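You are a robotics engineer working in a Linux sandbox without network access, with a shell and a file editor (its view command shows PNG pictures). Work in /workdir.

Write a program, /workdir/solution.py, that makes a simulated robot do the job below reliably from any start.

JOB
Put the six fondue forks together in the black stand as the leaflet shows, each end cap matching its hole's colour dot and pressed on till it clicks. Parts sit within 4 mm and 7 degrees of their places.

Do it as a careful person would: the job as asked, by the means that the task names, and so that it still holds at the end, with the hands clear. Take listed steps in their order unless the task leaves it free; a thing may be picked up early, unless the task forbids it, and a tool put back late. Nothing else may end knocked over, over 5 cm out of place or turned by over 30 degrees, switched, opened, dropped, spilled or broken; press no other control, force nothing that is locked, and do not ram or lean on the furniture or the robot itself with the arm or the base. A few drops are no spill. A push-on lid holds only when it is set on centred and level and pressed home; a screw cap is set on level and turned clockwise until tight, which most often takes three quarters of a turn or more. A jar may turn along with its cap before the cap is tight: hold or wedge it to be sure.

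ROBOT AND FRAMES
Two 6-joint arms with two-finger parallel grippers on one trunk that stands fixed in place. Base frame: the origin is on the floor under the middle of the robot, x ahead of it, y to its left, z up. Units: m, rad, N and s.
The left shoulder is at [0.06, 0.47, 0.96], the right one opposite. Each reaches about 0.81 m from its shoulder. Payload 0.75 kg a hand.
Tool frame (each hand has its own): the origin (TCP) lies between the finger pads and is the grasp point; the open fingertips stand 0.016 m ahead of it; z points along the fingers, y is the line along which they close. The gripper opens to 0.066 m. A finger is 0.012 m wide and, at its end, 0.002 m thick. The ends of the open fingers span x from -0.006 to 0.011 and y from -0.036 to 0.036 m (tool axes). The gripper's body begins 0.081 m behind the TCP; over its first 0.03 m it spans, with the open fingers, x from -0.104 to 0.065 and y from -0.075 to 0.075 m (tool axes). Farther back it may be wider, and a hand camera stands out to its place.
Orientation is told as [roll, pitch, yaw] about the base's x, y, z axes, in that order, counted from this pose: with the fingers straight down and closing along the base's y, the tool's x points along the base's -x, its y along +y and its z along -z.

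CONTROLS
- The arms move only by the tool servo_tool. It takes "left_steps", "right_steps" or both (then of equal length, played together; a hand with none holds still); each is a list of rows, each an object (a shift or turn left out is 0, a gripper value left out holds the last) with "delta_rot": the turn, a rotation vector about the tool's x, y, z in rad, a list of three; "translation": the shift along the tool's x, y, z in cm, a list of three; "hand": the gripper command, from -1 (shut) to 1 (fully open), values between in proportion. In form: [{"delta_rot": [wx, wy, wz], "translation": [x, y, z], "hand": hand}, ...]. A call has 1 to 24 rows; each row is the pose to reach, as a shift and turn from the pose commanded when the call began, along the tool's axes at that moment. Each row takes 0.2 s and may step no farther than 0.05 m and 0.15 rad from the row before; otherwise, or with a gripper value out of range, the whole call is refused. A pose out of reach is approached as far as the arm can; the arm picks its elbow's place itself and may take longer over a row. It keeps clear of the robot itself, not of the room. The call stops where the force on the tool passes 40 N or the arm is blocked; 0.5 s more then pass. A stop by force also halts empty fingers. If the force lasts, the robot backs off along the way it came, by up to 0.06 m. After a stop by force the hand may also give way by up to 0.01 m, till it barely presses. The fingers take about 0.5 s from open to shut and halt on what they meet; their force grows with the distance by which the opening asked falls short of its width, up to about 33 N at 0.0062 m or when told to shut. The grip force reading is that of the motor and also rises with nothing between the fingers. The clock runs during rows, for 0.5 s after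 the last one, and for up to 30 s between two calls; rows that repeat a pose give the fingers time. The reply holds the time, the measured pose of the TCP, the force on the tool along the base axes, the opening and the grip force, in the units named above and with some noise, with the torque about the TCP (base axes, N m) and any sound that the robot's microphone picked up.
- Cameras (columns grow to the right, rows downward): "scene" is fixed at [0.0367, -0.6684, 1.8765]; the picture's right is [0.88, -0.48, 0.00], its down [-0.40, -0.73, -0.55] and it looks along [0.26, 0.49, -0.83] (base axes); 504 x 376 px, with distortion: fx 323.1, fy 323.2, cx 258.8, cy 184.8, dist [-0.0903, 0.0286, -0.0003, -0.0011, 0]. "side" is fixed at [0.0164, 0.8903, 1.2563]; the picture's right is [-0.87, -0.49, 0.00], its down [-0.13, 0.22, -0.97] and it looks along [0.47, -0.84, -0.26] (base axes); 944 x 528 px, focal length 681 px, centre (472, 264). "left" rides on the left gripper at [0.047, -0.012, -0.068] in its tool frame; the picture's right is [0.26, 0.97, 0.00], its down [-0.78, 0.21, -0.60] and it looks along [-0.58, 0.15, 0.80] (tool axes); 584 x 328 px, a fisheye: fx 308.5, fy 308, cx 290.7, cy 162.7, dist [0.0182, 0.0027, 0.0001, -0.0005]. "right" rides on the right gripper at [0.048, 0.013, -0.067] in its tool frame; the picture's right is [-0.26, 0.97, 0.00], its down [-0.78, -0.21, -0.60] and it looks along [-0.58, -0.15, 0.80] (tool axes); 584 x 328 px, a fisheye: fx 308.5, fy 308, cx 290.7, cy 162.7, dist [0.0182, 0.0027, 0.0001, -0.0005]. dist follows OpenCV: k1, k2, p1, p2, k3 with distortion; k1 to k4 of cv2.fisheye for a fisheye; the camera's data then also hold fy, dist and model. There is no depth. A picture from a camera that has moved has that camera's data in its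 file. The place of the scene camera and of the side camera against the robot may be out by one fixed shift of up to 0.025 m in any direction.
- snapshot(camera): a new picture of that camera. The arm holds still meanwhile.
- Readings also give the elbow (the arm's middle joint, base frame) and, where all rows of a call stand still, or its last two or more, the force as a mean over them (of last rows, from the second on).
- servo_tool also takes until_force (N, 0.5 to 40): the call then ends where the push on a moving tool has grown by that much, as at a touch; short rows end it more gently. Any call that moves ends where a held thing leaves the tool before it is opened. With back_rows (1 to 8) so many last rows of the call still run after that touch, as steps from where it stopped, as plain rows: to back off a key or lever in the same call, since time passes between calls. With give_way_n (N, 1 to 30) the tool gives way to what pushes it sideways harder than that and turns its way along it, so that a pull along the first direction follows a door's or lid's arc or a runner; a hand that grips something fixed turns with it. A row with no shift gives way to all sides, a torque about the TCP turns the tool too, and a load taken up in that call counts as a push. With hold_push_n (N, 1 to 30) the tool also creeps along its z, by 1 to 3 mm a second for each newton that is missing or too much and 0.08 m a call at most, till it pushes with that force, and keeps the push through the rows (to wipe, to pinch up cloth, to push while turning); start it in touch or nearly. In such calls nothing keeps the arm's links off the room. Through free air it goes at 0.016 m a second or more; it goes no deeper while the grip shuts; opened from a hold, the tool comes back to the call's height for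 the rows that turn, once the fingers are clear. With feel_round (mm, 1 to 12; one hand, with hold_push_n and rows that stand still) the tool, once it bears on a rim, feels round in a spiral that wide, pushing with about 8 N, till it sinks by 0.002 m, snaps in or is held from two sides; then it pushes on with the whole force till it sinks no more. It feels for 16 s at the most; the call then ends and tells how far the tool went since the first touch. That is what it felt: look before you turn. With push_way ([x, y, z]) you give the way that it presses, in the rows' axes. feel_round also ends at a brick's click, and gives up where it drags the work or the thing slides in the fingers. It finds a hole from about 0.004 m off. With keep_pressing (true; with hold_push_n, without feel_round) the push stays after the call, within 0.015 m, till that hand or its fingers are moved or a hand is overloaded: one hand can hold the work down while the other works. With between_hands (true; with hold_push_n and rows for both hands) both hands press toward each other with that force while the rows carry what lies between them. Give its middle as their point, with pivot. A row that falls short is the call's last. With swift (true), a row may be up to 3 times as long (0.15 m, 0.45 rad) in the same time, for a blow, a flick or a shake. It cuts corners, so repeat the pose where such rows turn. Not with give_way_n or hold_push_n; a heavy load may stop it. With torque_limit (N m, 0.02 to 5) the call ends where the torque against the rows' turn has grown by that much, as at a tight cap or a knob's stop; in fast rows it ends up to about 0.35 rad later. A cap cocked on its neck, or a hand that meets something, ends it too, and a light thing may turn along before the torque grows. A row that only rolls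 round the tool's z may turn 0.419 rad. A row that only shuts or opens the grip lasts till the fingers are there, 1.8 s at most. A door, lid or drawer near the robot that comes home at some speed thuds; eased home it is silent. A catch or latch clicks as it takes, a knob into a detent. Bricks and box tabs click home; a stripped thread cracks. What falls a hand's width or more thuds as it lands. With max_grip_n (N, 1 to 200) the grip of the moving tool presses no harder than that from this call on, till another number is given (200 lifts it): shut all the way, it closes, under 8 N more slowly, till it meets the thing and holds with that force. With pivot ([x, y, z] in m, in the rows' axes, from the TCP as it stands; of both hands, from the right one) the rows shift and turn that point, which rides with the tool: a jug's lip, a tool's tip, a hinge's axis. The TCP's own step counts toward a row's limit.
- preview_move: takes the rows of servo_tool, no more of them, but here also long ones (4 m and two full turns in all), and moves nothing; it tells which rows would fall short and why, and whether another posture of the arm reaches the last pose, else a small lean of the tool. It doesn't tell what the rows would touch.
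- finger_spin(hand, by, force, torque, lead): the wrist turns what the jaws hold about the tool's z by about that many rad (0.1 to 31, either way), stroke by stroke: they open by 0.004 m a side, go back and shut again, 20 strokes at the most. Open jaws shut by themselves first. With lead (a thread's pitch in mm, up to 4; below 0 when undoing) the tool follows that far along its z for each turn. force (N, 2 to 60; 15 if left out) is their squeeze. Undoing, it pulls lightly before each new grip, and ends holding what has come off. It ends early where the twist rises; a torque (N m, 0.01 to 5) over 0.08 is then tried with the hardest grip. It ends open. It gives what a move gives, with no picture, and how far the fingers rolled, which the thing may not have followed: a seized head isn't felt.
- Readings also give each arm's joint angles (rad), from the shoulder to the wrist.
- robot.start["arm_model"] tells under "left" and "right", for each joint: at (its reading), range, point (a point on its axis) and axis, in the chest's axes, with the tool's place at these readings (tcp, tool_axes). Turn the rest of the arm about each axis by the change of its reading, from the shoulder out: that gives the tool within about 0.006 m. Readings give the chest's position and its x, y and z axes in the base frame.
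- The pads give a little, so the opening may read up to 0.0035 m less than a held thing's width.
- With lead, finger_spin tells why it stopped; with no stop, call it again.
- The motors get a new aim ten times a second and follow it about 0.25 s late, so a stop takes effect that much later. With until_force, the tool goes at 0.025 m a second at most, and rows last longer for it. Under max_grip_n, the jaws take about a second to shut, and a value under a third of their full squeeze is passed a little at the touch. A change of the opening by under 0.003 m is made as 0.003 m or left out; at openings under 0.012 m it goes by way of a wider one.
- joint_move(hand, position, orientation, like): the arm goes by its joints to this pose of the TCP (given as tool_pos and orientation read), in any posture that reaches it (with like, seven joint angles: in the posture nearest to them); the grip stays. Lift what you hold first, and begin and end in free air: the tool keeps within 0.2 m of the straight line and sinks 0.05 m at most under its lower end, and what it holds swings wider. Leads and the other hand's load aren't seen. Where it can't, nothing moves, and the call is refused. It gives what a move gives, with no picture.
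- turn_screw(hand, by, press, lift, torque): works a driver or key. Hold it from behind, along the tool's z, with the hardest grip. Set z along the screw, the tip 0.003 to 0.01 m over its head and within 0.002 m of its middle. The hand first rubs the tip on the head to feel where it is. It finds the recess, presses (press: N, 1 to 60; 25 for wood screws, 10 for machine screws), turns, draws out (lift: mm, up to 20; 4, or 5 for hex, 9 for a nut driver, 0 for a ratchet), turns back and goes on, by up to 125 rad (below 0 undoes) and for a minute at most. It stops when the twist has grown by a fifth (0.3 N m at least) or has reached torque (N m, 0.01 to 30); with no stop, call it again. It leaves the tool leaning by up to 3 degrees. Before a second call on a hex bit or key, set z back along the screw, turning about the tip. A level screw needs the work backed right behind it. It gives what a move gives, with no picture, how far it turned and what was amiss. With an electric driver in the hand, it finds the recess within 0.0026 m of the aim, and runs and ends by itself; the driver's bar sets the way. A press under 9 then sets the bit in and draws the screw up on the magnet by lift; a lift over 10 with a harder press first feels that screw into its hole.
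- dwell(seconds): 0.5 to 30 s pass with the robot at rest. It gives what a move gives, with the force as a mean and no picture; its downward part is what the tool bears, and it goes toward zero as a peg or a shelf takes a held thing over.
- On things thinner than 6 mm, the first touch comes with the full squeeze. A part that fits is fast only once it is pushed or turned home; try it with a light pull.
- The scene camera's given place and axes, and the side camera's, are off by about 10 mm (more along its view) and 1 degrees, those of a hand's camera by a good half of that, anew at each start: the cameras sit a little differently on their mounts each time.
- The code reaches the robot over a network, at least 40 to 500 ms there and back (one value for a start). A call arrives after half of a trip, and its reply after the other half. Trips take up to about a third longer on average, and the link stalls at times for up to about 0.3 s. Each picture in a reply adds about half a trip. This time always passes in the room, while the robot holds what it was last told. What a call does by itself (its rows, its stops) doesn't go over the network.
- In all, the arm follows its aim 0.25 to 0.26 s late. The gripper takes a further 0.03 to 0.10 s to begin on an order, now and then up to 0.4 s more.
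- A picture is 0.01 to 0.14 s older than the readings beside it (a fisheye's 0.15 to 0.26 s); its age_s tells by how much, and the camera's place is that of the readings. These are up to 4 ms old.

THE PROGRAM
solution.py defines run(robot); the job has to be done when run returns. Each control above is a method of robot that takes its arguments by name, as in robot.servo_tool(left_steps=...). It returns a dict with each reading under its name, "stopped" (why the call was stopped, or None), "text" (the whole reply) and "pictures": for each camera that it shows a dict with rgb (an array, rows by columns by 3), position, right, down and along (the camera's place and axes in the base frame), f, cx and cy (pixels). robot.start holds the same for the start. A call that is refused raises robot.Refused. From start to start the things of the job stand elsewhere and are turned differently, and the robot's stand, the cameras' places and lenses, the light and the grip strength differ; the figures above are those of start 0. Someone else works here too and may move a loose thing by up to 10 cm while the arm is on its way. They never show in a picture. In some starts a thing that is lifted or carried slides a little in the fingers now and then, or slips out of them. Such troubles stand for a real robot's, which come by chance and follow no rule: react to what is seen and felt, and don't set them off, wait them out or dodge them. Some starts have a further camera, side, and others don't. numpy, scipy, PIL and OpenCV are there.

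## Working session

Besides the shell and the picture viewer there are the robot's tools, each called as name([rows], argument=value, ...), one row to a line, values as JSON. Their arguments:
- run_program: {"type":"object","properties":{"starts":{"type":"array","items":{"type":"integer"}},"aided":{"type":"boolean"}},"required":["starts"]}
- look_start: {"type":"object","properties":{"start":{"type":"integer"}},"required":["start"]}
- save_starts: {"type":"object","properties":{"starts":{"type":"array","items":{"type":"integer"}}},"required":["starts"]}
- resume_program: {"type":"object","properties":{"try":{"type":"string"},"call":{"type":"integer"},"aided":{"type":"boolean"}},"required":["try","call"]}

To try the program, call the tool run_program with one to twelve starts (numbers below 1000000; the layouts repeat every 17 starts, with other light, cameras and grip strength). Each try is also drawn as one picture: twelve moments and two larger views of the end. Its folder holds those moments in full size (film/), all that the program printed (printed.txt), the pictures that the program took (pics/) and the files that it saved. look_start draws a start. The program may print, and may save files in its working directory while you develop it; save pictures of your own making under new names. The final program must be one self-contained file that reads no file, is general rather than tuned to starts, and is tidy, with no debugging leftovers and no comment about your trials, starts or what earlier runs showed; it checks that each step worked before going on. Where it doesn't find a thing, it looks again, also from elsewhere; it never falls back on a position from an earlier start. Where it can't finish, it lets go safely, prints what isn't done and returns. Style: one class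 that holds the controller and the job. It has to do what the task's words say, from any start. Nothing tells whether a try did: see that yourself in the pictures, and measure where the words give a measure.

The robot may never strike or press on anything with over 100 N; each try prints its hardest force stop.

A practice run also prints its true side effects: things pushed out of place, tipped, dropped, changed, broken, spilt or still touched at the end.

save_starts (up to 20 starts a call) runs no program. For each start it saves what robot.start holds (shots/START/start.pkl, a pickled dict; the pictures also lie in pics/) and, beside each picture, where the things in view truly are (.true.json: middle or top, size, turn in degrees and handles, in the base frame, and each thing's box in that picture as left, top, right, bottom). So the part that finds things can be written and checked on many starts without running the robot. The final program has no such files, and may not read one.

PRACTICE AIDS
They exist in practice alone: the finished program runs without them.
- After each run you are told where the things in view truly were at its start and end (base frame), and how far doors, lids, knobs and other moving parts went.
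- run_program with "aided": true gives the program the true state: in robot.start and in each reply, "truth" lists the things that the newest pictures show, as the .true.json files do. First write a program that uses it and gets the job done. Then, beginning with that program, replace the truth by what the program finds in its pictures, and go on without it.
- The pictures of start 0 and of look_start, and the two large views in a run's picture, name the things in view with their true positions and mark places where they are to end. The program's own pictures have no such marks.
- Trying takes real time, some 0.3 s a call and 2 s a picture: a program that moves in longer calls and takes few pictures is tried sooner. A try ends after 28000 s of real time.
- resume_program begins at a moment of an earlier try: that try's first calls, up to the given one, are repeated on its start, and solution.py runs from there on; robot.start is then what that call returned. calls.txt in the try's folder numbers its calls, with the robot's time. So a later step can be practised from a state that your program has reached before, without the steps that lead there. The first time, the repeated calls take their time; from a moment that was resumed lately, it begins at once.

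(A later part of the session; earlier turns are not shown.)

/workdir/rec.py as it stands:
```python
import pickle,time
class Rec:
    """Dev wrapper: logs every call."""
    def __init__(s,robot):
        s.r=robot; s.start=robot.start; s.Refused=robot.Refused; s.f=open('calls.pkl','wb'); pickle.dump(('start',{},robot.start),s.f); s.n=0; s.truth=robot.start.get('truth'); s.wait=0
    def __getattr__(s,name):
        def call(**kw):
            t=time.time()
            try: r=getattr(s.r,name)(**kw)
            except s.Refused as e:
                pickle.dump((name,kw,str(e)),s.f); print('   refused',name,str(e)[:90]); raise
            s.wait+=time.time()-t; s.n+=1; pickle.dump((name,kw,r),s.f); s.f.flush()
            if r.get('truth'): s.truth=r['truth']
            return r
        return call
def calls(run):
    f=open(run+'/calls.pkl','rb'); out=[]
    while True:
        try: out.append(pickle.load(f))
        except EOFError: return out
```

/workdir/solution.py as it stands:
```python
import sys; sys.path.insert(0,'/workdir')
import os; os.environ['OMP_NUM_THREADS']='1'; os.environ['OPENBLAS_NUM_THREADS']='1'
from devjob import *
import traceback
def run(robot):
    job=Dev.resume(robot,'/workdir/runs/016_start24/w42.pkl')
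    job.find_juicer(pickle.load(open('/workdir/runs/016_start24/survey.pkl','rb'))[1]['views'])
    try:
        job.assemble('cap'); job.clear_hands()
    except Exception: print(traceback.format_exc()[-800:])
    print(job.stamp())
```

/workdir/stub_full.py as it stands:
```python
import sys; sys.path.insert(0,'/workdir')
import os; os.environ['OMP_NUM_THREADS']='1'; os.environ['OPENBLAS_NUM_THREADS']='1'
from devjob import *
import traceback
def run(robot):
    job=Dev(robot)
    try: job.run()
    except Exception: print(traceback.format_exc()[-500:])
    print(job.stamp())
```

```bash
cd /workdir && cat src/e_looking.py src/f_survey.py
```

```text
    # ------------------------------------------------------------ looking

    def snap(self, hand):
        """A picture from a hand at rest, placed by the calibrated joint readings."""
        self.take_reply(self.robot.dwell(seconds=1.0))
        arm = self.arms[hand]
        view = read_view(self.new_name("view"), self.robot.snapshot(camera=hand)["pictures"][hand])
        view.hand, view.read = hand, self.joints(hand) - arm.offset
        if arm.lens is None:
            self.calibrate_mount(view)
        view.pose = self.tool(hand) @ arm.mount
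        view.own_hand = self.hand_things(hand, inv(arm.mount))
        view.other_hand = self.hand_things(OTHER[hand], self.tool(OTHER[hand]))
        self.mask_fingers(view)
        if self.opening(hand) > 0.06:
            arm.lens = Record(focal=view.focal, bend=view.bend, centre=view.centre, pose=arm.mount,
                              free=cv2.erode(view.free, np.ones((25, 25), np.uint8), borderValue=0))
        return view

    def calibrate_mount(self, view):
        """Finds where the camera sits on its hand from the fingers in its picture."""
        arm, fingers = self.arms[view.hand], self.hand_things(view.hand, frame())[:2]
        tries = []
        for _ in range(3):
            view.pose = arm.mount
            for shift, turn in ((5, 0.6), (1.5, 0.3)):
                search([view], fingers, [freedom([view], view.pose, shift, turn)], [], self.rng, 5000)
            fit([view], fingers, [freedom([view], view.pose, 3, 0.4)], [])
            tries.append((agreement([view], fingers, []), view.pose))
        arm.mount = max(tries, key=lambda pair: pair[0])[1]

    @staticmethod
    def mask_fingers(view):
        """Marks the pixels that the hand's own fingers cover."""
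        pixels = np.dstack(np.meshgrid(*(np.arange(0, size, 4) for size in view.size))) + 1.5
        plane = (pixels.reshape(-1, 2) - view.centre) / view.focal
        angle = norm(plane, axis=1, keepdims=True)
        rays = np.c_[unit(plane) * np.sin(angle), np.cos(angle)]
        covered = hidden(view.own_hand, ZERO, 0.2 * rays)
        covered = cv2.dilate(covered.reshape(pixels.shape[:2]).astype(np.uint8), np.ones((2, 2), np.uint8))
        view.free = 1 - cv2.resize(covered, tuple(view.size), interpolation=cv2.INTER_NEAREST)
        view.fields.clear()

    def look(self, hand, targets, distances, prefer, other_at=(), ignore=()):
        """Moves a hand to the most preferred pose that shows all targets, and takes a picture.
        prefer rates rows of joint angles and camera places."""
        arm, rng, count = self.arms[hand], self.rng, 12000
        targets, other_at = np.atleast_2d(targets), [self.joints(OTHER[hand]), *other_at]
        yaw, tilt, roll = rng.uniform((-100, -5, -60), (100, 100, 60), (count, 3)).T * DEG
        tools = turned(Z, yaw) @ turned(Y, np.pi / 2 + tilt) @ turned(Z, roll)
        rays = unit(rng.uniform((-0.35, -0.45, 1), (0.35, 0.25, 1), (count, 3)))
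        aimed = carry(arm.mount, rays * rng.uniform(*distances, (count, 1)))
        tools = frame(targets.mean(0)) @ tools @ frame(-aimed)
        joints = joints_for(hand, tools)
        shown = sample(arm.lens.free, project(arm.lens, carry(inv(tools), targets))).all(1)
        usable = shown & (self.joint_margin(hand, joints) > 0.08)
        joints, eyes = joints[usable], place(tools[usable] @ arm.mount)
        order = np.argsort(-prefer(joints, eyes))
        blockers = [thing for thing in self.things if thing not in ignore]
        blockers += self.hand_things(OTHER[hand], self.tool(OTHER[hand]))
        failures = 0
        for some in np.array_split(order, len(order) // 100 + 1):
            for index in some[self.room(hand, joints[some], FULL_OPENING, other_at=other_at) > 0.02]:
                if failures < 6 and not hidden(blockers, eyes[index], targets).any():
                    path = self.route(hand, joints[index], 25)
                    if path:
                        self.travel(hand, joints[index], path)
                        if self.opening(hand) < 0.06:
                            self.set_opening(hand, FULL_OPENING)
                        return self.snap(hand)
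                    failures += 1
        return None

    # ------------------------------------------------------------ calibration

    def register(self, view, shift, turn, steps=(0,)):
        """Measures a view's pose against the stand; gives whether the stand shows clearly.
        The row of holes repeats, so the pose may be tried some steps along it as well."""
        guess, tries = view.pose, []
        for step in steps:
            view.pose = frame(step * PITCH * MM * self.stand.pose[:3, 0]) @ guess
            for share in (1, 0.25):
                search([view], self.landmarks(), [freedom([view], view.pose, share * shift, share * turn)],
                       self.things, self.rng)
            self.refine(view)
            tries.append((view.quality, view.pose))
        view.pose = max(tries, key=lambda pair: pair[0])[1]
        return self.refine(view)

    def landmarks(self):
        return [thing for thing in self.things if thing.kind in ("stand", "board", "rack", "handle")]

    def refine(self, view):
        spread = fit([view], self.landmarks(), [freedom([view], view.pose, 10, 2)], self.things)
        floor = np.diag(np.repeat([0.5 * MM, 0.06 * DEG], 3) ** 2)
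        view.weight = np.linalg.cholesky(inv(spread + floor)).T
        view.to_stand = inv(view.pose) @ self.stand.pose
        view.quality = agreement([view], self.landmarks(), self.things, 200)
        return view.quality > 0.3

    def calibrate(self, views):
        """Fits the joint offsets of both arms and the stand's pose to registered views."""
        def stand_pose(values):
            return frame((*values[12:14], COUNTER_TOP), values[14] * Z)

        def cameras(values, hand):
            reads = np.array([view.read for view in views if view.hand == hand]).reshape(-1, 6)
            offset = values[:12].reshape(2, 6)[HANDS.index(hand)]
            return tool_pose(hand, reads + offset) @ self.arms[hand].mount

        def misses(values):
            poses = inv(stand_pose(values)) @ np.concatenate([cameras(values, hand) for hand in HANDS])
            return np.concatenate([view.weight @ twist(view.to_stand @ pose) for view, pose in zip(views, poses)]
                                  + [values[:12] / (2.5 * DEG)])

        views = sorted(views, key=lambda view: view.hand)
        start = np.r_[self.arms["left"].offset, self.arms["right"].offset, twist(self.stand.pose)[[0, 1, 5]]]
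        values = least_squares(misses, start, loss="soft_l1", f_scale=2, x_scale=0.01).x
        self.arms["left"].offset, self.arms["right"].offset = values[:12].reshape(2, 6)
        motion = stand_pose(values) @ inv(self.stand.pose)
        for thing in self.things[2:]:
            thing.pose = motion @ thing.pose
        for view in views:
            view.pose = self.stand.pose @ inv(view.to_stand)

    def find_stand(self, hand):
        """Looks over the counter from above till the stand shows; gives that view."""
        spots = [np.array([0.5, y, 1.02]) for y in (0.03, 0.18, -0.12, 0.33, -0.27)]
        if self.stand:
            spots.insert(0, carry(self.stand.pose, 0.12 * Z))
        else:
            self.stand = self.add("stand", STAND, frame())
        for spot in spots:
            view = self.overlook(hand, spot, (0.3, 0.42))
            if view:
                known, guess, best = self.stand.pose, view.pose, None
                for self.stand.pose in dot_rows(view):
                    view.pose = guess
                    if self.register(view, 12, 2, (-1, 0, 1)) and (best is None or view.quality > best.quality):
                        best = Record(**vars(view))
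                self.stand.pose = guess @ best.to_stand if best else known
                if best:
                    return best
        raise RuntimeError("the stand was not found")

    def stand_views(self, hand, views, count, distances):
        """Adds views of the stand from postures unlike the earlier ones, calibrating with each."""
        def unlike(joints, eyes):
            earlier = np.array([view.read for view in views if view.hand == hand])
            apart = norm((joints[:, None] - earlier) * (2, 2, 1.5, 1, 1, 0.7), axis=2).min(1)
            rays = unit(eyes - targets.mean(0)) @ self.stand.pose[:3, :3]
            return apart - 5 * np.maximum(0, 0.45 + rays[:, 1]) - 5 * np.maximum(0, 0.2 - rays[:, 2])

        for _ in range(count):
            targets = carry(self.stand.pose, np.r_[STAND_DOTS[[0, 2, 3, 5]] + 2 * Z, [60 * Z]] * MM)
            view = self.look(hand, targets, distances, unlike)
            rough = sum(earlier.hand == hand for earlier in views) < 3
            if view and self.register(view, *((12, 2.5, (-1, 0, 1)) if rough else (5, 0.8))):
                views.append(view)
                self.calibrate(views)

    # ------------------------------------------------------------ finding things

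    def overlook(self, hand, spot, distances, toward=(-0.6, 0, 0.8)):
        """A view of the counter round a spot, as nearly as may be from the given side."""
        def steep(joints, eyes):
            return unit(eyes - spot) @ toward - 0.02 * abs(joints - self.joints(hand)).max(1)

        patch = spot + distances[0] * np.array([-0.2 * X, 0.2 * X, -0.25 * Y, 0.25 * Y])
        return self.look(hand, patch, distances, steep, ignore=self.things)

    def find_holder(self, views, name, form, kind, spots):
        """Finds a holder by the pattern of the parts on it, and adds them all."""
        step = 4 * MM
        grid = counter_grid(step, COUNTER_TOP + spots[0, 2] * MM)
        score = sweep(views, PARTS[kind].shape, frame(grid), 1.5)
        tries = []
        for pose in lattice(score, step, spots, np.ones(len(spots)), 3):
            group = [self.new_thing(name, form, pose)]
            group += [self.new_thing(kind, PARTS[kind].shape, pose @ frame(spot * MM)) for spot in spots]
            search(views, group, [sliding(group, 4, 2)], self.things + group, self.rng, 500)
            fit(views, group, [sliding(group, 4, 2)], self.things + group)
            tries.append((agreement(views, group, self.things + group, 300), group))
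        quality, group = max(tries, key=lambda pair: pair[0])
        if quality < 0.2:
            return None
        self.things += group
        return group[0]

    def find_leaflet(self, views):
        """Finds the leaning leaflet, which the arms must keep clear of."""
        grid = counter_grid(10 * MM)[:32].reshape(-1, 1, 3)
        poses = (frame(grid, np.outer(np.arange(-115, -60, 6) * DEG, Z)) @ turned(X, LEAFLET_LEAN)).reshape(-1, 4, 4)
        tries = []
        for index in np.argsort(-sweep(views, LEAFLET, poses, 3))[:8]:
            leaflet = self.new_thing("leaflet", LEAFLET, poses[index])
            search(views, [leaflet], [sliding([leaflet], 8, 4)], self.things, self.rng, 300)
            tries.append((agreement(views, [leaflet], self.things, 100), leaflet))
        quality, leaflet = max(tries, key=lambda pair: pair[0])
        if quality < 0.25:
            return None
        self.things.append(leaflet)
        return leaflet

    def find_juicer(self, views):
        """Finds the glass juicer close behind the work, with its board, by the lime on it."""
        grid, votes = level_grid(np.array([0.65, -0.2, COUNTER_TOP + LIME_HEIGHT]), 0.25, 5 * MM), 0
        for view in views:
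            red, green, blue = np.moveaxis(sample(view.rgb, project(view, grid)).astype(float), 2, 0)
            votes = votes + ((green > 1.8 * blue + 10) & (green > 0.85 * red))
        votes = cv2.GaussianBlur(votes.astype(np.float32), (0, 0), 3)
        if votes.max() > 2:
            self.add("juicer", JUICER, frame(grid[peaks(votes, 1, 3)[0]] - LIME_HEIGHT * Z))

    def adjust(self, views):
        """Fits views and things to one another, then calibrates the arms on the result."""
        for view in views:
            if view.quality < 0.5:
                arm = self.arms[view.hand]
                view.pose = tool_pose(view.hand, view.read + arm.offset) @ arm.mount
                self.register(view, 10, 2, (-1, 0, 1))
        views = [view for view in views if view.quality > 0.4]
        groups = [[holder] + self.loose(kind) for holder, kind in ((self.board, "handle"), (self.rack, "stem"))]
        freedoms = [freedom([view], view.pose, 4, 0.6) for view in views]
        freedoms += [sliding(group, 4, 1) for group in groups]
        fit(views, [self.stand] + sum(groups, []), freedoms, self.things)
        self.calibrate([view for view in views if self.refine(view)])

    def survey(self):
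        """Calibrates both arms and finds the stand, the holders with their parts and the leaflet."""
        views, wide, leaflet = [], [], None
        for hand in HANDS:
            self.park(hand)
            self.snap(hand)
        for hand in HANDS:
            views.append(self.find_stand(hand))
            self.calibrate(views)
            self.stand_views(hand, views, 3, (0.28, 0.42))
            self.park(hand)
        for x, ys in ((0.4, (0.3, 0.08)), (0.46, (0.38, 0.18)), (0.35, (0.22, 0))):
            for hand in HANDS:
                side = np.sign(SHOULDER[hand][1])
                spots = [np.array([x, side * y, 0.97]) for y in ys]
                wide += filter(None, [self.overlook(hand, spot, (0.33, 0.42)) for spot in spots])
                self.park(hand)
            for view in wide:
                guess = view.pose
                if not self.register(view, 4, 0.6):
                    view.pose = guess
            self.board = self.board or self.find_holder(views + wide, "board", BOARD, "handle", BOARD_SPOTS)
            self.rack = self.rack or self.find_holder(views + wide, "rack", RACK, "stem", RACK_HOLES)
            leaflet = leaflet or self.find_leaflet(views[::2] + wide)
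            if self.board and self.rack and leaflet:
                break
        if not (self.board and self.rack):
            raise RuntimeError("the stems and handles were not found")
        self.unexplored.shape = CAP_LEVEL
        views += [view for view in wide if self.register(view, 3, 0.5)]
        self.adjust(views)
        for hand in HANDS:
            self.stand_views(hand, views, 3, (0.2, 0.3))
            self.park(hand)
        self.adjust(views)
        self.find_juicer(views)
        dots = [tint(views, carry(self.stand.pose, ring(dot - Y, 3, Y).outline[:, :3]), self.things)
                for dot in STAND_FRONT_DOTS]
        if any(dot is None for dot in dots):
            raise RuntimeError("the colour dots were not seen")
        self.dots = np.array(dots)
        return views

    # ------------------------------------------------------------ finding loose parts

    def loose(self, kind):
        placed = sum(self.forks, [])
        return [thing for thing in self.things if thing.kind == kind and thing not in placed]

    def open_holes(self, kind):
        """The holes whose fork takes a part of this kind next."""
        return [hole for hole, fork in enumerate(self.forks) if len(fork) == list(PARTS).index(kind)]

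    def missing(self, kind):
        return len(self.open_holes(kind)) - len(self.loose(kind))

    def ground(self, points):
        """The points moved onto the top beneath them, and their room from the things there."""
        points = points * (1, 1, 0) + COUNTER_TOP * Z
        for holder in (self.board, self.stand):
            _, _, middle, _, _, half, _ = holder.shape.prisms[0]
            points[distance_to(holder, points + 5 * MM * Z) < 0, 2] = COUNTER_TOP + middle + half
        others = [thing for thing in self.things if thing not in (self.board, self.unexplored)]
        return points, np.min([distance_to(thing, points + 20 * MM * Z) for thing in others], 0)

    @staticmethod
    def resting(part, shift):
        """The freedom of a part at rest."""
        if is_lying(part):
            return freedom([part], frame(middle_of(part)), (shift, shift, 1.5), (2, 2, 8))
        return sliding([part], shift, 0 if part.kind in PARTS else 3)

    def detect(self, view, kind, grid, count):
        """Poses over a level grid at which a view may show a part at rest: for each of
        the likeliest places, the best of each group of stances."""
        form, ways, step = PARTS[kind].shape, stances(kind), norm(grid[0, 1] - grid[0, 0])
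        grid, room = self.ground(grid)
        near = (room > 2 * MM) & (norm(grid - place(view.pose), axis=2) < 0.5)
        near &= sample(view.free, project(view, grid)) > 0
        score, poses = np.zeros(near.shape), []
        for way in ways[::2] if near.any() else ():
            score[near] = np.maximum(score[near], sweep([view], form, frame(grid[near]) @ way, 2))
        for top in peaks(score, count, 5):
            if near[top]:
                close = frame(self.ground(level_grid(grid[top], 1.2 * step, 0.4 * step))[0].reshape(-1, 1, 3)) @ ways
                scores = sweep([view], form, close, 1)
                groups = [[0], *np.array_split(np.arange(1, len(ways)), 4)]
                best = [group[scores[:, group].max(0).argmax()] for group in groups]
                poses += [close[scores[:, way].argmax(), way] for way in best
                          if way == 0 or scores[:, way].max() > 0.7 * scores.max()]
        return poses

    def identify(self, views, kind, poses):
        """The parts that the views bear out among likely poses, the clearest first."""
        spec, kept = PARTS[kind], []
        parts = [self.new_thing(kind, spec.shape, pose) for pose in poses]
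        for part in parts:
            free = self.resting(part, 2)
            search(views, [part], [free], self.things, self.rng, 200)
            fit(views, [part], [free], self.things)
            part.quality = agreement(views, [part], self.things + [part], 0.5 * len(spec.shape.outline), kind == "cap")
            part.quality -= 0.03 * is_lying(part)
        axis = np.outer(spec.middle + np.linspace(-0.8, 0.8, 21) * (spec.middle - spec.end), Z)
        for part in sorted(parts, key=lambda part: -part.quality):
            others = kept + [thing for thing in self.things if thing.kind == kind]
            if part.quality > 0.35 and all(distance_to(other, carry(part.pose, axis)).min() > 3 * MM
                                           for other in others):
                kept.append(part)
        return kept

    def hole_for(self, views, cap):
        """The hole whose dot has a cap's colour, or None."""
        others = [thing for thing in self.things if thing is not cap]
        colour = tint(views, carry(cap.pose, corners(8 * Z, (6, 6, 6)) * MM), others)
        if colour is None:
            return None
        unlike = norm(self.dots - colour, axis=1)
        return int(unlike.argmin()) if unlike.min() < 0.3 else None

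    def is_wanted(self, views, part):
        """Whether a part is one of those missing; a cap is marked with its hole."""
        if part.kind == "cap":
            part.hole = self.hole_for(views, part)
            return part.hole in set(self.open_holes("cap")) - {cap.hole for cap in self.loose("cap")}
        return self.missing(part.kind) > 0

    def inspect(self, spot, distances, worth=None):
        """A registered view of a spot by the hand that can take it; worth rates the places
        that it should show as well."""
        for hand in sorted(HANDS, key=lambda hand: norm(spot - SHOULDER[hand])):
            def rate(joints, eyes):
                value = -abs(unit(eyes - spot)[:, 2] - 0.75)
                if worth:
                    lens = self.arms[hand].lens
                    local = carry(inv(tool_pose(hand, joints)), np.array(worth))
                    value += (sample(lens.free, project(lens, local)) * (norm(local, axis=2) < 0.36)).mean(1) * 2
                return value

            self.park(OTHER[hand])
            view = self.look(hand, spot, distances, rate)
            if view:
                guess = view.pose
                if not self.register(view, 3, 0.5):
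                    view.pose = guess
                return view
        return None

    def confirm(self, part):
        """Takes a close look at a doubtful part; gives the part as it is found there, or None."""
        middle = middle_of(part)
        view = self.inspect(middle + 9 * MM * Z, (0.13, 0.22) if part.kind == "cap" else (0.18, 0.28))
        if view:
            poses = [part.pose] + self.detect(view, part.kind, level_grid(middle, 24 * MM, 2 * MM), 4)
            for found in self.identify([view], part.kind, poses):
                if found.quality > 0.45 and self.is_wanted([view], found):
                    return found
        return None

    def find_parts(self, kind):
        """Looks, each time where least has been seen, till no part of this kind is missing."""
        centre = self.lost_at if self.lost_at is not None else carry(self.stand.pose, -0.14 * Y)
        cells, room = (grid.reshape(-1, *grid.shape[2:]) for grid in self.ground(counter_grid(15 * MM)))
        cells += 12 * MM * Z
        unseen = np.exp(-(norm((cells - centre)[:, :2], axis=1) / 0.22) ** 2) * (room > 10 * MM)
        seats = {hole: self.seat(kind, hole) for hole in self.open_holes(kind)}
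        places = list(seats.values()) + [self.rack.pose @ frame(hole * MM) for hole in RACK_HOLES if kind == "stem"]
        views, doubted = [], []
        for turn in range(14):
            spot = centre + 20 * MM * Z if turn == 0 else cells[unseen.argmax()]
            worth = cells[self.rng.choice(len(cells), 120, p=unseen / unseen.sum())]
            view = self.inspect(spot, (0.2, 0.32), list(worth))
            unseen[norm(cells - spot, axis=1) < 0.04] *= 0.2
            if not view:
                continue
            views.append(view)
            shown = (sample(view.free, project(view, cells)[None])[0] > 0) & ~hidden(self.things, place(view.pose), cells)
            unseen[shown & (norm(cells - place(view.pose), axis=1) < 0.4)] *= 0.08
            for part in self.identify(views, kind, places + self.detect(view, kind, counter_grid(5 * MM), 12)):
                if not self.is_wanted(views, part):
                    continue
                if part.quality < 0.58 or is_lying(part) or self.unrest:
                    if sum(norm(middle_of(part) - earlier) < 10 * MM for earlier in doubted) > 1:
                        continue
                    doubted.append(middle_of(part))
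                    part = self.confirm(part)
                if part:
                    self.keep(part, seats)
            if not self.missing(kind):
                self.lost_at = None
                return
        raise RuntimeError(f"a {kind} was not found")

    def keep(self, part, seats):
        """Adds a found part to the known things, and to its fork if it sits in one."""
        self.things.append(part)
        for hole, seat in seats.items():
            if norm(place(part.pose) - place(seat)) < 6 * MM and getattr(part, "hole", hole) == hole:
                self.forks[hole].append(part)

    def unseat(self, part):
        """Takes a part off its fork's list; gives whether it was on one."""
        forks = [fork for fork in self.forks if part in fork]
        for fork in forks:
            fork.remove(part)
        return bool(forks)

    def lose(self, part):
        """Forgets a part that is not where it was thought to be."""
        self.unseat(part)
        self.things.remove(part)
        self.lost_at = middle_of(part)
```

```bash
cd /workdir && cat src/g_work.py
```

```text
    # ------------------------------------------------------------ planning

    def seat(self, kind, hole):
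        """Where a part of this kind ends in a hole's fork."""
        if kind == "stem":
            return self.stand.pose @ frame(STAND_HOLES[hole] * MM)
        return self.forks[hole][0].pose @ frame(PARTS[kind].seat * Z)

    def ease(self, hand, tools, opening, rise, part):
        """For a table of tool poses at a part: above zero if the hand can come, rise and leave,
        and the higher the more room and reach it has to spare. After a trouble, chance has a say."""
        spare = np.ones(tools.shape[:2])
        for back, up in ((0, 0), (0, rise), (STAND_OFF, 0), (STAND_OFF / 2, 0), (0, rise / 2), (0, rise / 5)):
            good = spare > 0
            joints = joints_for(hand, frame(up * Z) @ tools[good] @ frame(-back * Z))
            value = self.joint_margin(hand, joints) / 0.2
            room = self.room(hand, joints[value > 0], opening, [part], loaded=False)
            value[value > 0] = np.minimum(value[value > 0], np.interp(room / MM, (-1.5, 1.5, 8), (0, 0.07, 1)))
            spare[good] = np.minimum(spare[good], value)
        neighbours = (np.roll(spare, 1, 1).clip(0) + np.roll(spare, -1, 1).clip(0)) / 2
        chance = self.rng.uniform(1 - self.unrest, 1, spare.shape)
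        return np.where(spare > 0, 0.9 * spare + 0.1 * neighbours, 0) * chance

    @staticmethod
    def easiest(poses, eases):
        """The hand and the pose with the highest ease."""
        side, *index = np.unravel_index(np.argmax(eases), np.shape(eases))
        if not np.any(eases):
            raise RuntimeError("no hand has room for the next step")
        return HANDS[side], poses[tuple(index)]

    def eases(self, kind, pose, rise, part=None):
        """For each hand and grip, the ease of every grasp of a part at a pose."""
        spec = PARTS[kind]
        return {hand: [way.worth * self.ease(hand, pose @ way.poses, spec.width + way.play, rise, part)
                       for way in spec.grips] for hand in HANDS}

    @staticmethod
    def moves(part, goal, taking, putting):
        """For each hand and grip that can, the easiest way to bring a part to a goal (a hole or a pose)."""
        spec = PARTS[part.kind]
        for hand in HANDS:
            for way, first, second in zip(spec.grips, taking[hand], putting[hand]):
                both = np.minimum(first.max(1), second.max(1))
                both += 0.05 * both * (first.mean(1) + second.mean(1))
                row = both.argmax()
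                if both[row] > 0:
                    yield Record(ease=both[row], hand=hand, part=part, origin=part.pose, goal=goal,
                                 opening=spec.width + way.play, take=way.poses[row, first[row].argmax()],
                                 put=way.poses[row, second[row].argmax()])

    def stops(self, kind):
        """Free poses on the board at which a part may be stood."""
        points, room = self.ground(carry(self.board.pose, PARTS[kind].stops * MM))
        return frame(points[room > 19 * MM])

    def detours(self, parts, hole, taking, putting):
        """First moves of two, for a hole to which no hand brings a part with ease. A stem comes
        from another hole; a handle or cap is stood on the board, to be taken anew."""
        kind, lift = parts[0].kind, PARTS[parts[0].kind].lift
        if kind == "stem":
            for fork in self.forks:
                if fork and not getattr(fork[0], "relayed", False):
                    yield from self.moves(fork[0], hole, self.eases(kind, fork[0].pose, lift, fork[0]), putting)
            return
        for stop in self.stops(kind):
            there = self.eases(kind, stop, lift)
            onward = max((move.ease for move in self.moves(parts[0], hole, there, putting)), default=0)
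            for part in parts if onward else ():
                for move in self.moves(part, stop, taking[part.name], there):
                    move.ease = 0.7 * min(move.ease, onward) + 0.001 * onward
                    yield move

    def plan(self, kind):
        """The next move for a kind of part, or None. The hole that is hardest to reach comes
        first; moves with next to no room come last."""
        spec, loose = PARTS[kind], self.loose(kind)
        low = any(middle_of(part)[2] < COUNTER_TOP + 35 * MM for part in loose)
        self.unexplored.shape = KITCHEN if low else CAP_LEVEL
        taking = {part.name: self.eases(kind, part.pose, spec.lift, part) for part in loose}
        putting = {hole: self.eases(kind, self.seat(kind, hole), spec.depth + HOVER, *self.forks[hole][-1:])
                   for hole in self.open_holes(kind)}
        tight = []
        for hole in sorted(putting, key=lambda hole: np.sum(list(putting[hole].values()))):
            parts = [part for part in loose if getattr(part, "hole", hole) == hole]
            moves = [move for part in parts for move in self.moves(part, hole, taking[part.name], putting[hole])]
            if all(move.ease < 0.15 for move in moves):
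                moves += self.detours(parts, hole, taking, putting[hole])
            tight += moves
            if any(move.ease > TIGHT for move in moves):
                break
        return max(tight, key=lambda move: move.ease, default=None)

    # ------------------------------------------------------------ taking a part

    def spot(self, hand, part, shift):
        """Corrects a resting part's pose by a close view and rates how clearly it shows.
        Gives its pose as the hand's readings place it."""
        view = self.snap(hand)
        before, near = view.pose, [thing for thing in self.landmarks() if thing is not part]
        freedoms = [freedom([view], view.pose, 1.5, 0.2), self.resting(part, shift)]
        search([view], near, freedoms[:1], self.things, self.rng, 500)
        search([view], [part], freedoms[1:], self.things, self.rng, 500)
        fit([view], near + [part], freedoms, self.things)
        part.quality = agreement([view], [part], self.things, crisp=part.kind == "cap")
        if part.kind == "cap" and self.hole_for([view], part) not in (part.hole, None):
            part.quality = 0
        return before @ inv(view.pose) @ part.pose

    def expect(self, part, least):
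        """Gives up a part that did not show where it was thought to be."""
        if part.quality < least:
            self.lose(part)
            raise RuntimeError(f"a {part.kind} is not where it should be")

    def approach(self, hand, part, grasp, opening, shift):
        """Brings the open hand before a part; gives the part's pose as spot does."""
        self.park(OTHER[hand])
        self.set_opening(hand, opening)
        stand_off = part.pose @ grasp @ frame(-STAND_OFF * Z)
        self.travel(hand, joints_for(hand, stand_off))
        self.settle(hand, stand_off, PAD, 2.5 * MM)
        return self.spot(hand, part, shift)

    def draw_back(self, hand):
        self.glide(hand, self.tool(hand) @ frame(-STAND_OFF * Z), 10 * MM)

    def grip_at(self, hand, tool):
        """Moves the open hand in to a pose and shuts it there."""
        before = self.tool(hand)
        self.glide(hand, tool, 10 * MM)
        if norm(carry(self.tool(hand), PAD) - carry(tool, PAD)) > 8 * MM:
            self.glide(hand, before, 10 * MM)
            raise RuntimeError(f"something is in the {hand} hand's way")
        self.settle(hand, tool, PAD, 0.8 * MM)
        self.jump(hand, self.aim_for(hand, self.joints(hand), 0))
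        self.set_opening(hand, 0)

    def holds(self, hand):
        return self.opening(hand) > max(0.3 * MM, PARTS[self.arms[hand].held.kind].width - 5 * MM)

    def take(self, move):
        """Grips a part and lifts it clear."""
        hand, part, arm = move.hand, move.part, self.arms[move.hand]
        tool = self.approach(hand, part, move.take, move.opening, 3) @ move.take
        self.expect(part, 0.4)
        self.grip_at(hand, tool)
        part.relayed = self.unseat(part)
        arm.held, arm.in_hand, self.move = part, inv(move.take), move
        if self.holds(hand):
            self.glide(hand, frame(PARTS[part.kind].lift * Z) @ self.tool(hand), 8 * MM)

    def release(self, move):
        """Eases off, lets go and draws the fingers back."""
        hand = move.hand
        self.steer(hand, [self.aim_for(hand, self.joints(hand), 0)], 6 * MM, rest=1)
        self.arms[hand].held = self.move = None
        self.set_opening(hand, move.opening)
        self.draw_back(hand)

    def set_down(self, move, pose, grasp):
        """Rests the held part at a pose."""
        hand, part = move.hand, move.part
        tool = self.over_seat(hand, pose @ grasp, pose, 0)
        above = frame(PARTS[part.kind].lift * Z) @ tool
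        self.travel(hand, joints_for(hand, above))
        self.settle(hand, above, PAD, MM)
        self.glide(hand, frame(-2 * MM * Z) @ tool, 4 * MM)
        self.release(move)
        part.pose = pose

    def put_back(self, move):
        """Rests the held part where it was taken; a handle beside its peg."""
        pose = move.origin
        if move.part.kind == "handle" and pose[2, 2] > 0.7:
            pose = min(self.stops("handle"), key=lambda stop: norm(place(stop) - place(pose)), default=pose)
        self.set_down(move, pose, move.take)

    def slide_rack(self, shift):
        """Takes the empty rack by a side wall and slides it along the counter."""
        rack, opening = self.rack, 36 * MM
        walls = frame(np.array([(x, -30, 62) for x in (-60.5, 60.5)]) * MM, 90 * DEG * Z)[:, None]
        poses = walls @ turned(Y, np.arange(90, 140, 6) * DEG) @ frame(-PAD)
        hand, grasp = self.easiest(poses, [
            np.minimum(self.ease(hand, rack.pose @ poses, opening, 0, None),
                       self.ease(hand, frame(shift) @ rack.pose @ poses, opening, 0, rack)) for hand in HANDS])
        self.grip_at(hand, self.approach(hand, rack, grasp, opening, 3) @ grasp)
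        start = self.tool(hand)
        try:
            if self.opening(hand) < 5 * MM:
                raise RuntimeError("the rack is not in the hand")
            self.glide(hand, frame(shift) @ start, 6 * MM)
        finally:
            rack.pose = frame((place(self.tool(hand)) - place(start)) * (1, 1, 0)) @ rack.pose
            self.set_opening(hand, opening)
            self.draw_back(hand)
        self.spot(hand, rack, 3)

    # ------------------------------------------------------------ fitting a part

    def over_seat(self, hand, tool, seat, height):
        """The tool pose nearest to the given one with the held part in line above its seat."""
        part = tool @ self.arms[hand].in_hand
        return about(place(part), swing(part[:3, 2], seat[:3, 2]), carry(seat, height * Z) - place(part)) @ tool

    def watch(self, hand, hole):
        """Two views of the held part and its place from the other hand: well apart, and not
        along the row, where the forks would hide one another."""
        part = self.arms[hand].held
        kind, seat = PARTS[part.kind], self.seat(part.kind, hole)
        mouth = carry(seat, (kind.depth + kind.end) * Z)
        targets = np.array([mouth - 15 * MM * Z * (part.kind != "stem") + 2 * MM * Z,
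                            carry(part.pose, kind.end * Z), carry(part.pose, kind.middle / 2 * Z)])
        path = [joints_for(hand, self.over_seat(hand, self.tool(hand), seat, share * kind.depth))
                for share in (0, 0.5)]
        eyes, views = [carry(self.tool(hand), -0.1 * Z)], []

        def across(joints, candidates):
            rays = unit(candidates - mouth)
            level = unit(rays * (1, 1, 0))
            apart = abs(np.cross(level, unit((eyes[-1] - mouth) * (1, 1, 0)))[:, 2])
            lined_up = np.maximum(0, 0.45 - abs(level @ self.stand.pose[:3, 1]))
            chance = 0.3 * self.unrest * self.rng.normal(size=len(rays))
            return apart - 5 * lined_up - 2 * norm(candidates - mouth, axis=1) - abs(rays[:, 2] - 0.35) + chance

        for _ in range(2):
            view = self.look(OTHER[hand], targets, (0.15, 0.36), across, path, [part] + self.forks[hole])
            if view:
                views.append(view)
                eyes.append(place(view.pose))
        if not views:
            raise RuntimeError("the other hand cannot see the place")
        return views

    def measure(self, hand, hole, views):
        """Measures the held part against its place in the other hand's views and a view of its own."""
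        arm, part, own = self.arms[hand], self.arms[hand].held, self.snap(hand)
        fork, group = self.forks[hole], [self.stand] + sum(self.forks, [])
        pads = self.tool(hand) @ frame(PAD)
        for member in fork:
            member.pose = self.seat(member.kind, hole)
        cameras = [freedom([view], view.pose, 1.5, 0.2) for view in views]
        for view, camera in zip(views, cameras):
            search([view], group, [camera], self.things, self.rng, 500)
        guess, tries = (part.pose, own.pose), []
        for slips in ((1,), (3, 1), (5, 2, 1)):
            part.pose, own.pose = guess
            for slip in slips:
                freedoms = [freedom([part], pads, (3 * slip, 0.7, 3 * slip), (1, 3 * slip, 1)),
                            freedom([part, own], pads, 2, 0.3)]
                search(views + [own], [part], freedoms, self.things, self.rng, 3000)
            quality = agreement(views + [own], [part], self.things, len(part.shape.outline))
            tries.append((quality - 0.02 * slips[0], part.pose, own.pose, freedoms))
        _, part.pose, own.pose, freedoms = max(tries, key=lambda attempt: attempt[0])
        if fork:
            freedoms.append(freedom(fork, fork[0].pose, (0.5, 0.5, 0.2), (0.15, 0.15, 0)))
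            search(views, fork, freedoms[-1:], self.things, self.rng, 500)
        fit(views + [own], group + [part], freedoms + cameras, self.things)
        arm.in_hand = inv(self.tool(hand)) @ part.pose
        part.quality = agreement(views + [own], [part], self.things)
        return own

    def offset_from(self, hand, seat):
        """The held part's leading end, told from where it is when seated."""
        part = self.arms[hand].held
        end = PARTS[part.kind].end * Z
        return carry(inv(seat) @ part.pose, end) - end

    def lower(self, hand, seat, height, pace):
        """Lowers the held part along its seat's axis; gives the height at which it ends."""
        self.glide(hand, self.over_seat(hand, self.tool(hand), seat, height), pace)
        return self.offset_from(hand, seat)[2]

    def enter(self, hand, hole, hop):
        """Brings the held part's end right over its place and lowers it; if it stands on the rim,
        tries again a hop to either side. Gives whether it went on."""
        arm, kind = self.arms[hand], PARTS[self.arms[hand].held.kind]
        seat = self.seat(arm.held.kind, hole)
        for aside in (ZERO, hop, -2 * hop):
            arm.in_hand = frame(-aside @ self.tool(hand)[:3, :3]) @ arm.in_hand
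            goal = self.over_seat(hand, self.tool(hand), seat, kind.depth + 4 * MM)
            self.glide(hand, goal, 5 * MM)
            self.settle(hand, goal, carry(arm.in_hand, kind.end * Z), kind.play)
            if self.lower(hand, seat, kind.depth - 10 * MM, 3 * MM) < kind.depth - kind.bite:
                return True
            self.lower(hand, seat, kind.depth + 8 * MM, 5 * MM)
        arm.in_hand = frame(-hop @ self.tool(hand)[:3, :3]) @ arm.in_hand
        self.lower(hand, seat, kind.depth + HOVER, 5 * MM)
        return False

    def press(self, hand, point, target, forces):
        """Pushes a point of the tool down on a target, harder step by step, till something clicks
        or slides. The joints are aimed so that the push stays upright."""
        joints, start, aside = self.joints(hand), carry(self.tool(hand), point), ZERO
        give = levers(hand, joints, start) / JOINT_STIFFNESS[:, None]
        rest = self.aim_for(hand, joints, np.tanh(give @ -Z / 2e-4))
        for force in forces:
            where = carry(self.tool(hand), point)
            if self.clicked or where[2] < start[2] - 4 * MM:
                break
            aside = aside + 400 * (target - where) * (1, 1, 0)
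            self.steer(hand, [rest + give @ (aside - force * Z)], 6 * MM, rest=2)

    def put(self, move):
        """Fits the held part into or onto its place."""
        hand, part, hole, kind = move.hand, move.part, move.goal, PARTS[move.part.kind]
        above = frame((kind.depth + HOVER) * Z) @ self.seat(part.kind, hole) @ move.put
        self.travel(hand, joints_for(hand, above))
        self.clicked = False
        for turn in (0, 90, 0, 45):
            views = self.watch(hand, hole)
            self.measure(hand, hole, views)
            sight = unit(sum(unit(place(part.pose) - place(view.pose)) for view in views) * (1, 1, 0))
            if self.enter(hand, hole, carry(turned(Z, turn * DEG), 2 * MM * sight)):
                break
            self.unrest = 0.6
        else:
            if part.kind != "stem":
                self.put_back(move)
                self.lose(part)
            raise RuntimeError(f"a {part.kind} does not go onto its place")
        seat = self.seat(part.kind, hole)
        if part.kind == "cap":
            forces = np.linspace(5, 0.72 * self.reading[hand + "_gripper_force"], 5)
            self.press(hand, place(self.arms[hand].in_hand), place(seat), forces)
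            part.home = self.clicked
        else:
            self.lower(hand, seat, 25 * MM, 8 * MM)
            self.lower(hand, seat, -4 * MM, 4 * MM)
        self.release(move)
        part.pose = seat
        if part.kind != "cap":
            self.spot(hand, part, 1)
            self.expect(part, 0.25)
        part.pose, self.unrest = seat, 0
        self.forks[hole].append(part)

    def push_home(self, cap):
        """Presses a cap that sits on its fork home with the flat underside of the shut fingers."""
        top = frame(16 * MM * Z)
        tilts = turned(Y, np.pi / 2 + UNDERSIDE_SLOPE + np.array([0, 7, 14]) * DEG)[:, None]
        poses = top @ YAWS @ tilts @ frame(-UNDERSIDE)
        hand, grasp = self.easiest(poses, [
            self.ease(hand, cap.pose @ poses, 0, 2 * HOVER, cap) * [[1], [0.3], [0.1]] for hand in HANDS])
        pose = self.approach(hand, cap, frame(-HOVER * Z) @ grasp, 30 * MM, 0.5)
        tool, self.clicked = pose @ grasp, False
        self.glide(hand, frame(HOVER * Z) @ tool @ frame(-STAND_OFF * Z), 10 * MM)
        self.set_opening(hand, 0)
        self.glide(hand, frame(HOVER * Z) @ tool, 10 * MM)
        self.settle(hand, frame(7 * MM * Z) @ tool, UNDERSIDE, MM)
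        self.glide(hand, frame(-4 * MM * Z) @ tool, 3 * MM)
        self.press(hand, UNDERSIDE, place(pose), np.arange(6, 33, 4))
        self.steer(hand, [self.aim_for(hand, self.joints(hand), 0)], 6 * MM)
        self.glide(hand, frame(2 * HOVER * Z) @ tool, 8 * MM)
        cap.home = self.clicked
        if not cap.home:
            if self.unrest:
                self.lose(cap)
            raise RuntimeError("a cap does not click")

    # ------------------------------------------------------------ the whole job

    def unclicked(self):
        return [fork[2] for fork in self.forks if len(fork) == 3 and not getattr(fork[2], "home", False)]

    def take_next(self, kind):
        """Takes the next part; a cap that the rack hems in is made room for first."""
        move = self.plan(kind)
        hemmed_in = any(distance_to(self.rack, place(cap.pose)[None], 0.15)[0] < 0.15 for cap in self.loose("cap"))
        if hemmed_in and self.rack_home is None and (move is None or move.ease < TIGHT):
            home = place(self.rack.pose)
            self.slide_rack(0.1 * Y * np.sign(home[1] - place(self.stand.pose)[1]))
            self.rack_home = home
        elif move:
            self.take(move)
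        else:
            raise RuntimeError(f"no {kind} can be brought to its place")

    def work_on(self, kind):
        """Does the next piece of work on one kind of part."""
        move = self.move
        if move and not self.holds(move.hand):
            self.release(move)
            self.lose(move.part)
            raise RuntimeError(f"a {kind} is not in the hand")
        if move and np.ndim(move.goal):
            self.set_down(move, move.goal, move.put)
        elif move:
            self.put(move)
        elif self.missing(kind):
            self.find_parts(kind)
        elif self.open_holes(kind):
            self.take_next(kind)
        else:
            self.push_home(self.rng.choice(self.unclicked()))

    def assemble(self, kind):
        """Fits all parts of one kind, taking the work up again after a trouble."""
        troubles = 0
        while self.open_holes(kind) or self.unclicked():
            try:
                self.work_on(kind)
            except RuntimeError as trouble:
                troubles, self.unrest = troubles + 1, 0.6
                if troubles > 12:
                    raise
                print(f"Trying again: {trouble}.")

    def clear_hands(self):
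        """Puts back what is still held and draws both arms away."""
        try:
            if self.move and self.holds(self.move.hand):
                self.put_back(self.move)
            if self.rack_home is not None:
                self.slide_rack(self.rack_home - place(self.rack.pose))
            for hand in HANDS:
                self.park(hand)
        except RuntimeError as trouble:
            print(f"The hands are not clear: {trouble}.")

    def run(self):
        try:
            self.survey()
            for kind in PARTS:
                self.assemble(kind)
            print("All six forks are together and every cap has clicked.")
        except RuntimeError as trouble:
            print(f"Not finished: {trouble}.")
            for number, fork in enumerate(self.forks, 1):
                lacking = list(PARTS)[len(fork):] or ["click"] * (fork[2] in self.unclicked())
                if lacking:
                    print(f"Fork {number} lacks its {', '.join(lacking)}.")
        self.clear_hands()


def run(robot):
    ForkJob(robot).run()
```

```bash
cd /workdir && cat devjob.py ld.py dvtools.py dv.py ed.py
```

```text
import sys,time,pickle,copy
from job import *
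import job as J
from dvtools import *
from rec import *
def strip(v):
    v=copy.copy(v); v.fields={}; v.slopes=None; return v
class Dev(ForkJob):
    k=0; w=0; lazy=False
    def log(s,*a):
        print(*a,file=s.lf,flush=True)
    def __init__(s,robot):
        cv2.setNumThreads(1); s.t0=time.time(); s.lf=open('log.txt','w'); super().__init__(Rec(robot))
    def dump(s,name,**kw):
        d={k:v for k,v in vars(s).items() if k not in('robot','lf','snap')}
        def st(x): return [st(y) for y in x] if isinstance(x,list) else strip(x) if hasattr(x,'slopes') else x
        pickle.dump((d,{k:st(v) for k,v in kw.items()}),open(name+'.pkl','wb'))
    def save(s,name):
        s.dump(name); s.log('SAVED',name,'after call',s.robot.n)
    @classmethod
    def resume(cls,robot,f):
        s=cls.__new__(cls); vars(s).update(pickle.load(open(f,'rb'))[0]); cv2.setNumThreads(1); vars(s).setdefault('rack_home',None)
        s.t0=time.time(); s.lf=open('log.txt','w'); s.robot=Rec(robot); return s
    def stamp(s): return '[%d c%d %ds/%ds]'%(s.k,s.robot.n,s.robot.wait,time.time()-s.t0)
    def truth_err(s,thing):
        T=s.robot.truth
        if not T or thing.kind not in PARTS: return ''
        nm={'stem':'fork stem','handle':'fork handle','cap':'end cap'}[thing.kind]; S=[t for t in T if t['name']=='fork stand']
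        if S: s.ts=frame((*S[0]['centre'][:2],.9),S[0]['yaw']*DEG*Z)
        c=carry(s.ts@inv(s.stand.pose)@thing.pose,PARTS[thing.kind].middle*Z); C=[t for t in T if t['name']==nm]
        if not C: return ''
        t=min(C,key=lambda t:norm(c-t['centre'])); return 'true-est %s tilt %s'%(((t['centre']-c)*1000).round(1),t['tilt']) if norm(c-t['centre'])<.03 else ''
    def survey(s):
        views=super().survey(); T=[t for t in s.things if len(t.shape.outline)]
        sheet('survey.jpg',[overlay(v,T,s.things,1,text='%.2f'%v.quality) for v in views],3); s.dump('survey',views=views)
        s.log(s.stamp(),'survey',[round(float(v.quality),2) for v in views],[(t.kind,round(float(t.quality),2)) for t in s.things if hasattr(t,'quality')])
        for h,a in s.arms.items(): s.log(h,a.offset/DEG)
        S=[t for t in s.robot.start.get('truth',[]) if t['name']=='fork stand']
        if S: s.ts=frame((*S[0]['centre'][:2],.9),S[0]['yaw']*DEG*Z)
        return views
    def plan(s,kind):
        m=super().plan(kind)
        if m is None: s.log('NO PLAN'); return m
        g=m.take
        s.log(s.stamp(),'PLAN',kind,m.hand,m.part.name,(place(m.part.pose)*1000).round(),'->',m.goal if np.ndim(m.goal)==0 else place(m.goal),'ease %.2f tilt %.0f h %.0f'%(m.ease,np.arcsin(-g[2,2])/DEG,carry(g,PAD)[2]*1000)); return m
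    def spot(s,hand,part,shift):
        s.k+=1; snap=s.snap; V=[]; mid=lambda t:carry(t.pose,PARTS[t.kind].middle*Z if t.kind in PARTS else ZERO); p=mid(part).copy()
        def snap2(h):
            v=snap(h); V.append(v); s.dump('%03d_spot'%s.k,view=v,part=part,hand=hand,shift=shift); return v
        s.snap=snap2
        try: r=super().spot(hand,part,shift)
        finally: del s.snap
        s.log(s.stamp(),' spot',part.kind,'q %.2f moved'%part.quality,((mid(part)-p)*1000).round(1),'FAIL' if part.quality<.4 else '',s.truth_err(part),s.hole_for(V,part) if part.kind=='cap' else '')
        sheet('%03d_spot.jpg'%s.k,[overlay(V[0],[t for t in s.things if len(t.shape.outline)],s.things,2)],1); return r
    def identify(s,views,kind,poses):
        s.k+=1; s.dump('%03d_find'%s.k,views=views,kind=kind,poses=poses); r=super().identify(views,kind,poses)
        s.log(s.stamp(),' identify',len(views),'%.2f'%views[-1].quality,[('%.2f'%p.quality,(middle_of(p)*1000).round().astype(int).tolist(),'L' if is_lying(p) else '',s.hole_for(views,p) if kind=='cap' else '') for p in r])
        sheet('%03d_find.jpg'%s.k,[overlay(views[-1],r,s.things,2)],1); return r
    def keep(s,part,seats):
        s.log('    keep',part.name,(middle_of(part)*1000).round(),'axis',part.pose[:3,2],getattr(part,'hole',''),s.truth_err(part)); super().keep(part,seats)
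    def press(s,hand,point,target,forces):
        if s.lazy and s.arms[hand].held and s.move.goal%2==0: forces=forces[:1]
        z=carry(s.tool(hand),point)[2]; n=s.robot.n; super().press(hand,point,target,forces)
        s.log('    press',s.clicked,'F',forces[max(0,s.robot.n-n-1)],'off',((carry(s.tool(hand),point)-target)*1000).round(1),'from %.1f'%((z-target[2])*1000),s.reading[hand+'_wrist_force'])
    def work_on(s,kind):
        s.w+=1; s.dump('w%02d'%s.w); s.log('w%02d call %d'%(s.w,s.robot.n))
        try: super().work_on(kind)
        except RuntimeError as e: s.log('    TROUBLE',e); raise
    def settle(s,hand,goal,point,tol):
        n=s.robot.n; e0=(carry(s.tool(hand),point)-carry(goal,point))*1000; super().settle(hand,goal,point,tol)
        s.log('    settle',e0.round(1),'->',((carry(s.tool(hand),point)-carry(goal,point))*1000).round(1),'ang %.2f'%(norm(twist(goal@inv(s.tool(hand)))[3:])/DEG),'n',s.robot.n-n)
    def set_opening(s,hand,w):
        super().set_opening(hand,w)
        if w==0: s.log('    grip %.1f mm %.0f N'%(s.opening(hand)*1000,s.reading[hand+'_gripper_force']))
    def measure(s,hand,hole,views):
        s.k+=1; arm=s.arms[hand]; part=arm.held; before=s.offset_from(hand,s.seat(part.kind,hole)); snap=s.snap
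        def snap2(h):
            v=snap(h); s.dump('%03d_meas'%s.k,hand=hand,hole=hole,views=views,own=v); return v
        s.snap=snap2
        try: own=super().measure(hand,hole,views)
        finally: del s.snap
        seat=s.seat(part.kind,hole); K=PARTS[part.kind]; mouth=carry(seat,(K.depth+K.end)*Z); V=views+[own]
        s.log(s.stamp(),' meas q',np.array([agreement([v],[part],s.things) for v in V]),'off',(before*1000).round(1),'->',(s.offset_from(hand,seat)*1000).round(1),'tilt %.1f seat %.1f'%(np.arccos(part.pose[2,2])/DEG,np.arccos(min(1,seat[2,2]))/DEG),
              'eyes',[(int(norm(place(v.pose)-mouth)*1000),int(np.arctan2(*(mouth-place(v.pose))[1::-1])/DEG),int(np.arcsin(unit(place(v.pose)-mouth)[2])/DEG)) for v in V],s.truth_err(part))
        T=[t for t in s.things if len(t.shape.outline)]
        sheet('%03d_meas.jpg'%s.k,[overlay(v,T,s.things,3,carry(part.pose,(K.end+K.middle)/2*Z) if v is not own else carry(s.tool(hand),PAD),(100,110)) for v in V],3); return own
    def lower(s,hand,seat,height,pace):
        r=super().lower(hand,seat,height,pace); s.log('    lower to %.0f:'%(height*1000),(s.offset_from(hand,seat)*1000).round(1),'F',s.reading[hand+'_wrist_force'],'w %.1f'%(s.opening(hand)*1000)); return r
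    def take_reply(s,reply):
        extra=[k for k in reply if not k.startswith(('left','right','chest')) and k not in('time_s','stopped','text','pictures','truth','stops so far')]
        for t in reply.get('truth') or []: pass
        if extra or reply['stopped']: s.log('    !!',reply['stopped'],{k:reply[k] for k in extra})
        super().take_reply(reply)
from dv import *
from devjob import Dev
from rec import calls
def load(f):
    d,kw=pickle.load(open(f,'rb')); j=ForkJob.__new__(ForkJob); vars(j).update(d); vars(j).setdefault('rack_home',None)
    import job as J
    def fix(t):
        if t.kind in PARTS: t.shape=PARTS[t.kind].shape
        elif t.kind in('stand','rack','board','leaflet','finger','gripper'): t.shape=getattr(J,t.kind.upper())
    for t in j.things+[kw[k] for k in kw if k=='part']: fix(t)
    for v in kw.values():
        for w in (v if isinstance(v,list) else [v]):
            if hasattr(w,'rgb'): revive([w])
    return j,Record(**kw)
def same(j,part): return [t for t in j.things if t.name==part.name][0]
import numpy as np, cv2
import job as J
np.set_printoptions(precision=2,suppress=True,linewidth=190)
def overlay(view,things,blockers,sc=2,centre=None,half=(100,70),text=''):
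    seen=J.trace(view,things,blockers) if things else J.Record(pixels=[]); rgb=view.rgb; o=np.zeros(2)
    if centre is not None:
        c=J.project(view,centre); o=np.clip(np.round(c-half),0,view.size-2*np.array(half)).astype(int); rgb=rgb[o[1]:o[1]+2*half[1],o[0]:o[0]+2*half[0]]
    im=cv2.resize(rgb,None,fx=sc,fy=sc,interpolation=cv2.INTER_CUBIC)
    for p in seen.pixels: cv2.circle(im,tuple(((p-o+.5)*sc-.5).round().astype(int).tolist()),1,(255,0,255),-1 if sc>2 else 0)
    cv2.putText(im,text,(4,14),cv2.FONT_HERSHEY_SIMPLEX,.5,(0,255,0),1)
    return im
def sheet(f,ims,cols=2):
    h=max(i.shape[0] for i in ims); w=max(i.shape[1] for i in ims); W=np.zeros((h*((len(ims)+cols-1)//cols),w*cols,3),np.uint8)
    for k,i in enumerate(ims): W[h*(k//cols):h*(k//cols)+i.shape[0],w*(k%cols):w*(k%cols)+i.shape[1]]=i
    cv2.imwrite(f,W[...,::-1])
def picpose(pic):
    T=np.eye(4); u,s,vt=np.linalg.svd(np.array([pic['right'],pic['down'],pic['along']]).T); T[:3,:3]=u@vt; T[:3,3]=pic['position']; return T
def readpose(h,r):
    return J.frame(r[h+'_tool_pos'],J.Rotation.from_euler('xyz',r[h+'_orientation']).as_rotvec())@J.FINGERS_DOWN
def revive(views):
    for v in views:
        v.slopes=J.read_view('',dict(rgb=v.rgb,f=1,fy=1,dist=[0]*4,cx=0,cy=0)).slopes; v.fields={}
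    return views
import os
os.environ['OMP_NUM_THREADS']='1'; os.environ['OPENBLAS_NUM_THREADS']='1'
import glob,pickle,sys,time
open('/workdir/job.py','w').write(''.join(open(f).read() for f in sorted(glob.glob('/workdir/src/*.py'))))
from job import *
from dvtools import *
def sub(f,old,new,end=None):
    p='/workdir/src/'+f if '/' not in f else f
    if not p.endswith('.py'):
        import glob; p=glob.glob(p+'*.py')[0]
    s=open(p).read()
    assert s.count(old)==1,(f,s.count(old),old[:60])
    i=s.index(old); j=i+len(old) if end is None else s.index(end,i+len(old))
    open(p,'w').write(s[:i]+new+s[j:])
```

```bash
cd /workdir && cp stub_full.py solution.py && python3 -c "import dv" && cat rec.py && ls runs | tail -8 && df -h /workdir | tail -1
```

```text
import pickle,time
class Rec:
    """Dev wrapper: logs every call."""
    def __init__(s,robot):
        s.r=robot; s.start=robot.start; s.Refused=robot.Refused; s.f=open('calls.pkl','wb'); pickle.dump(('start',{},robot.start),s.f); s.n=0; s.truth=robot.start.get('truth'); s.wait=0
    def __getattr__(s,name):
        def call(**kw):
            t=time.time()
            try: r=getattr(s.r,name)(**kw)
            except s.Refused as e:
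                pickle.dump((name,kw,str(e)),s.f); print('   refused',name,str(e)[:90]); raise
            s.wait+=time.time()-t; s.n+=1; pickle.dump((name,kw,r),s.f); s.f.flush()
            if r.get('truth'): s.truth=r['truth']
            return r
        return call
def calls(run):
    f=open(run+'/calls.pkl','rb'); out=[]
    while True:
        try: out.append(pickle.load(f))
        except EOFError: return out
015_start8
016_start14
016_start15
016_start16
016_start24
016_start25
016_start29
017_start24
/dev/vda        252G  7.9G   74G  10% /
```

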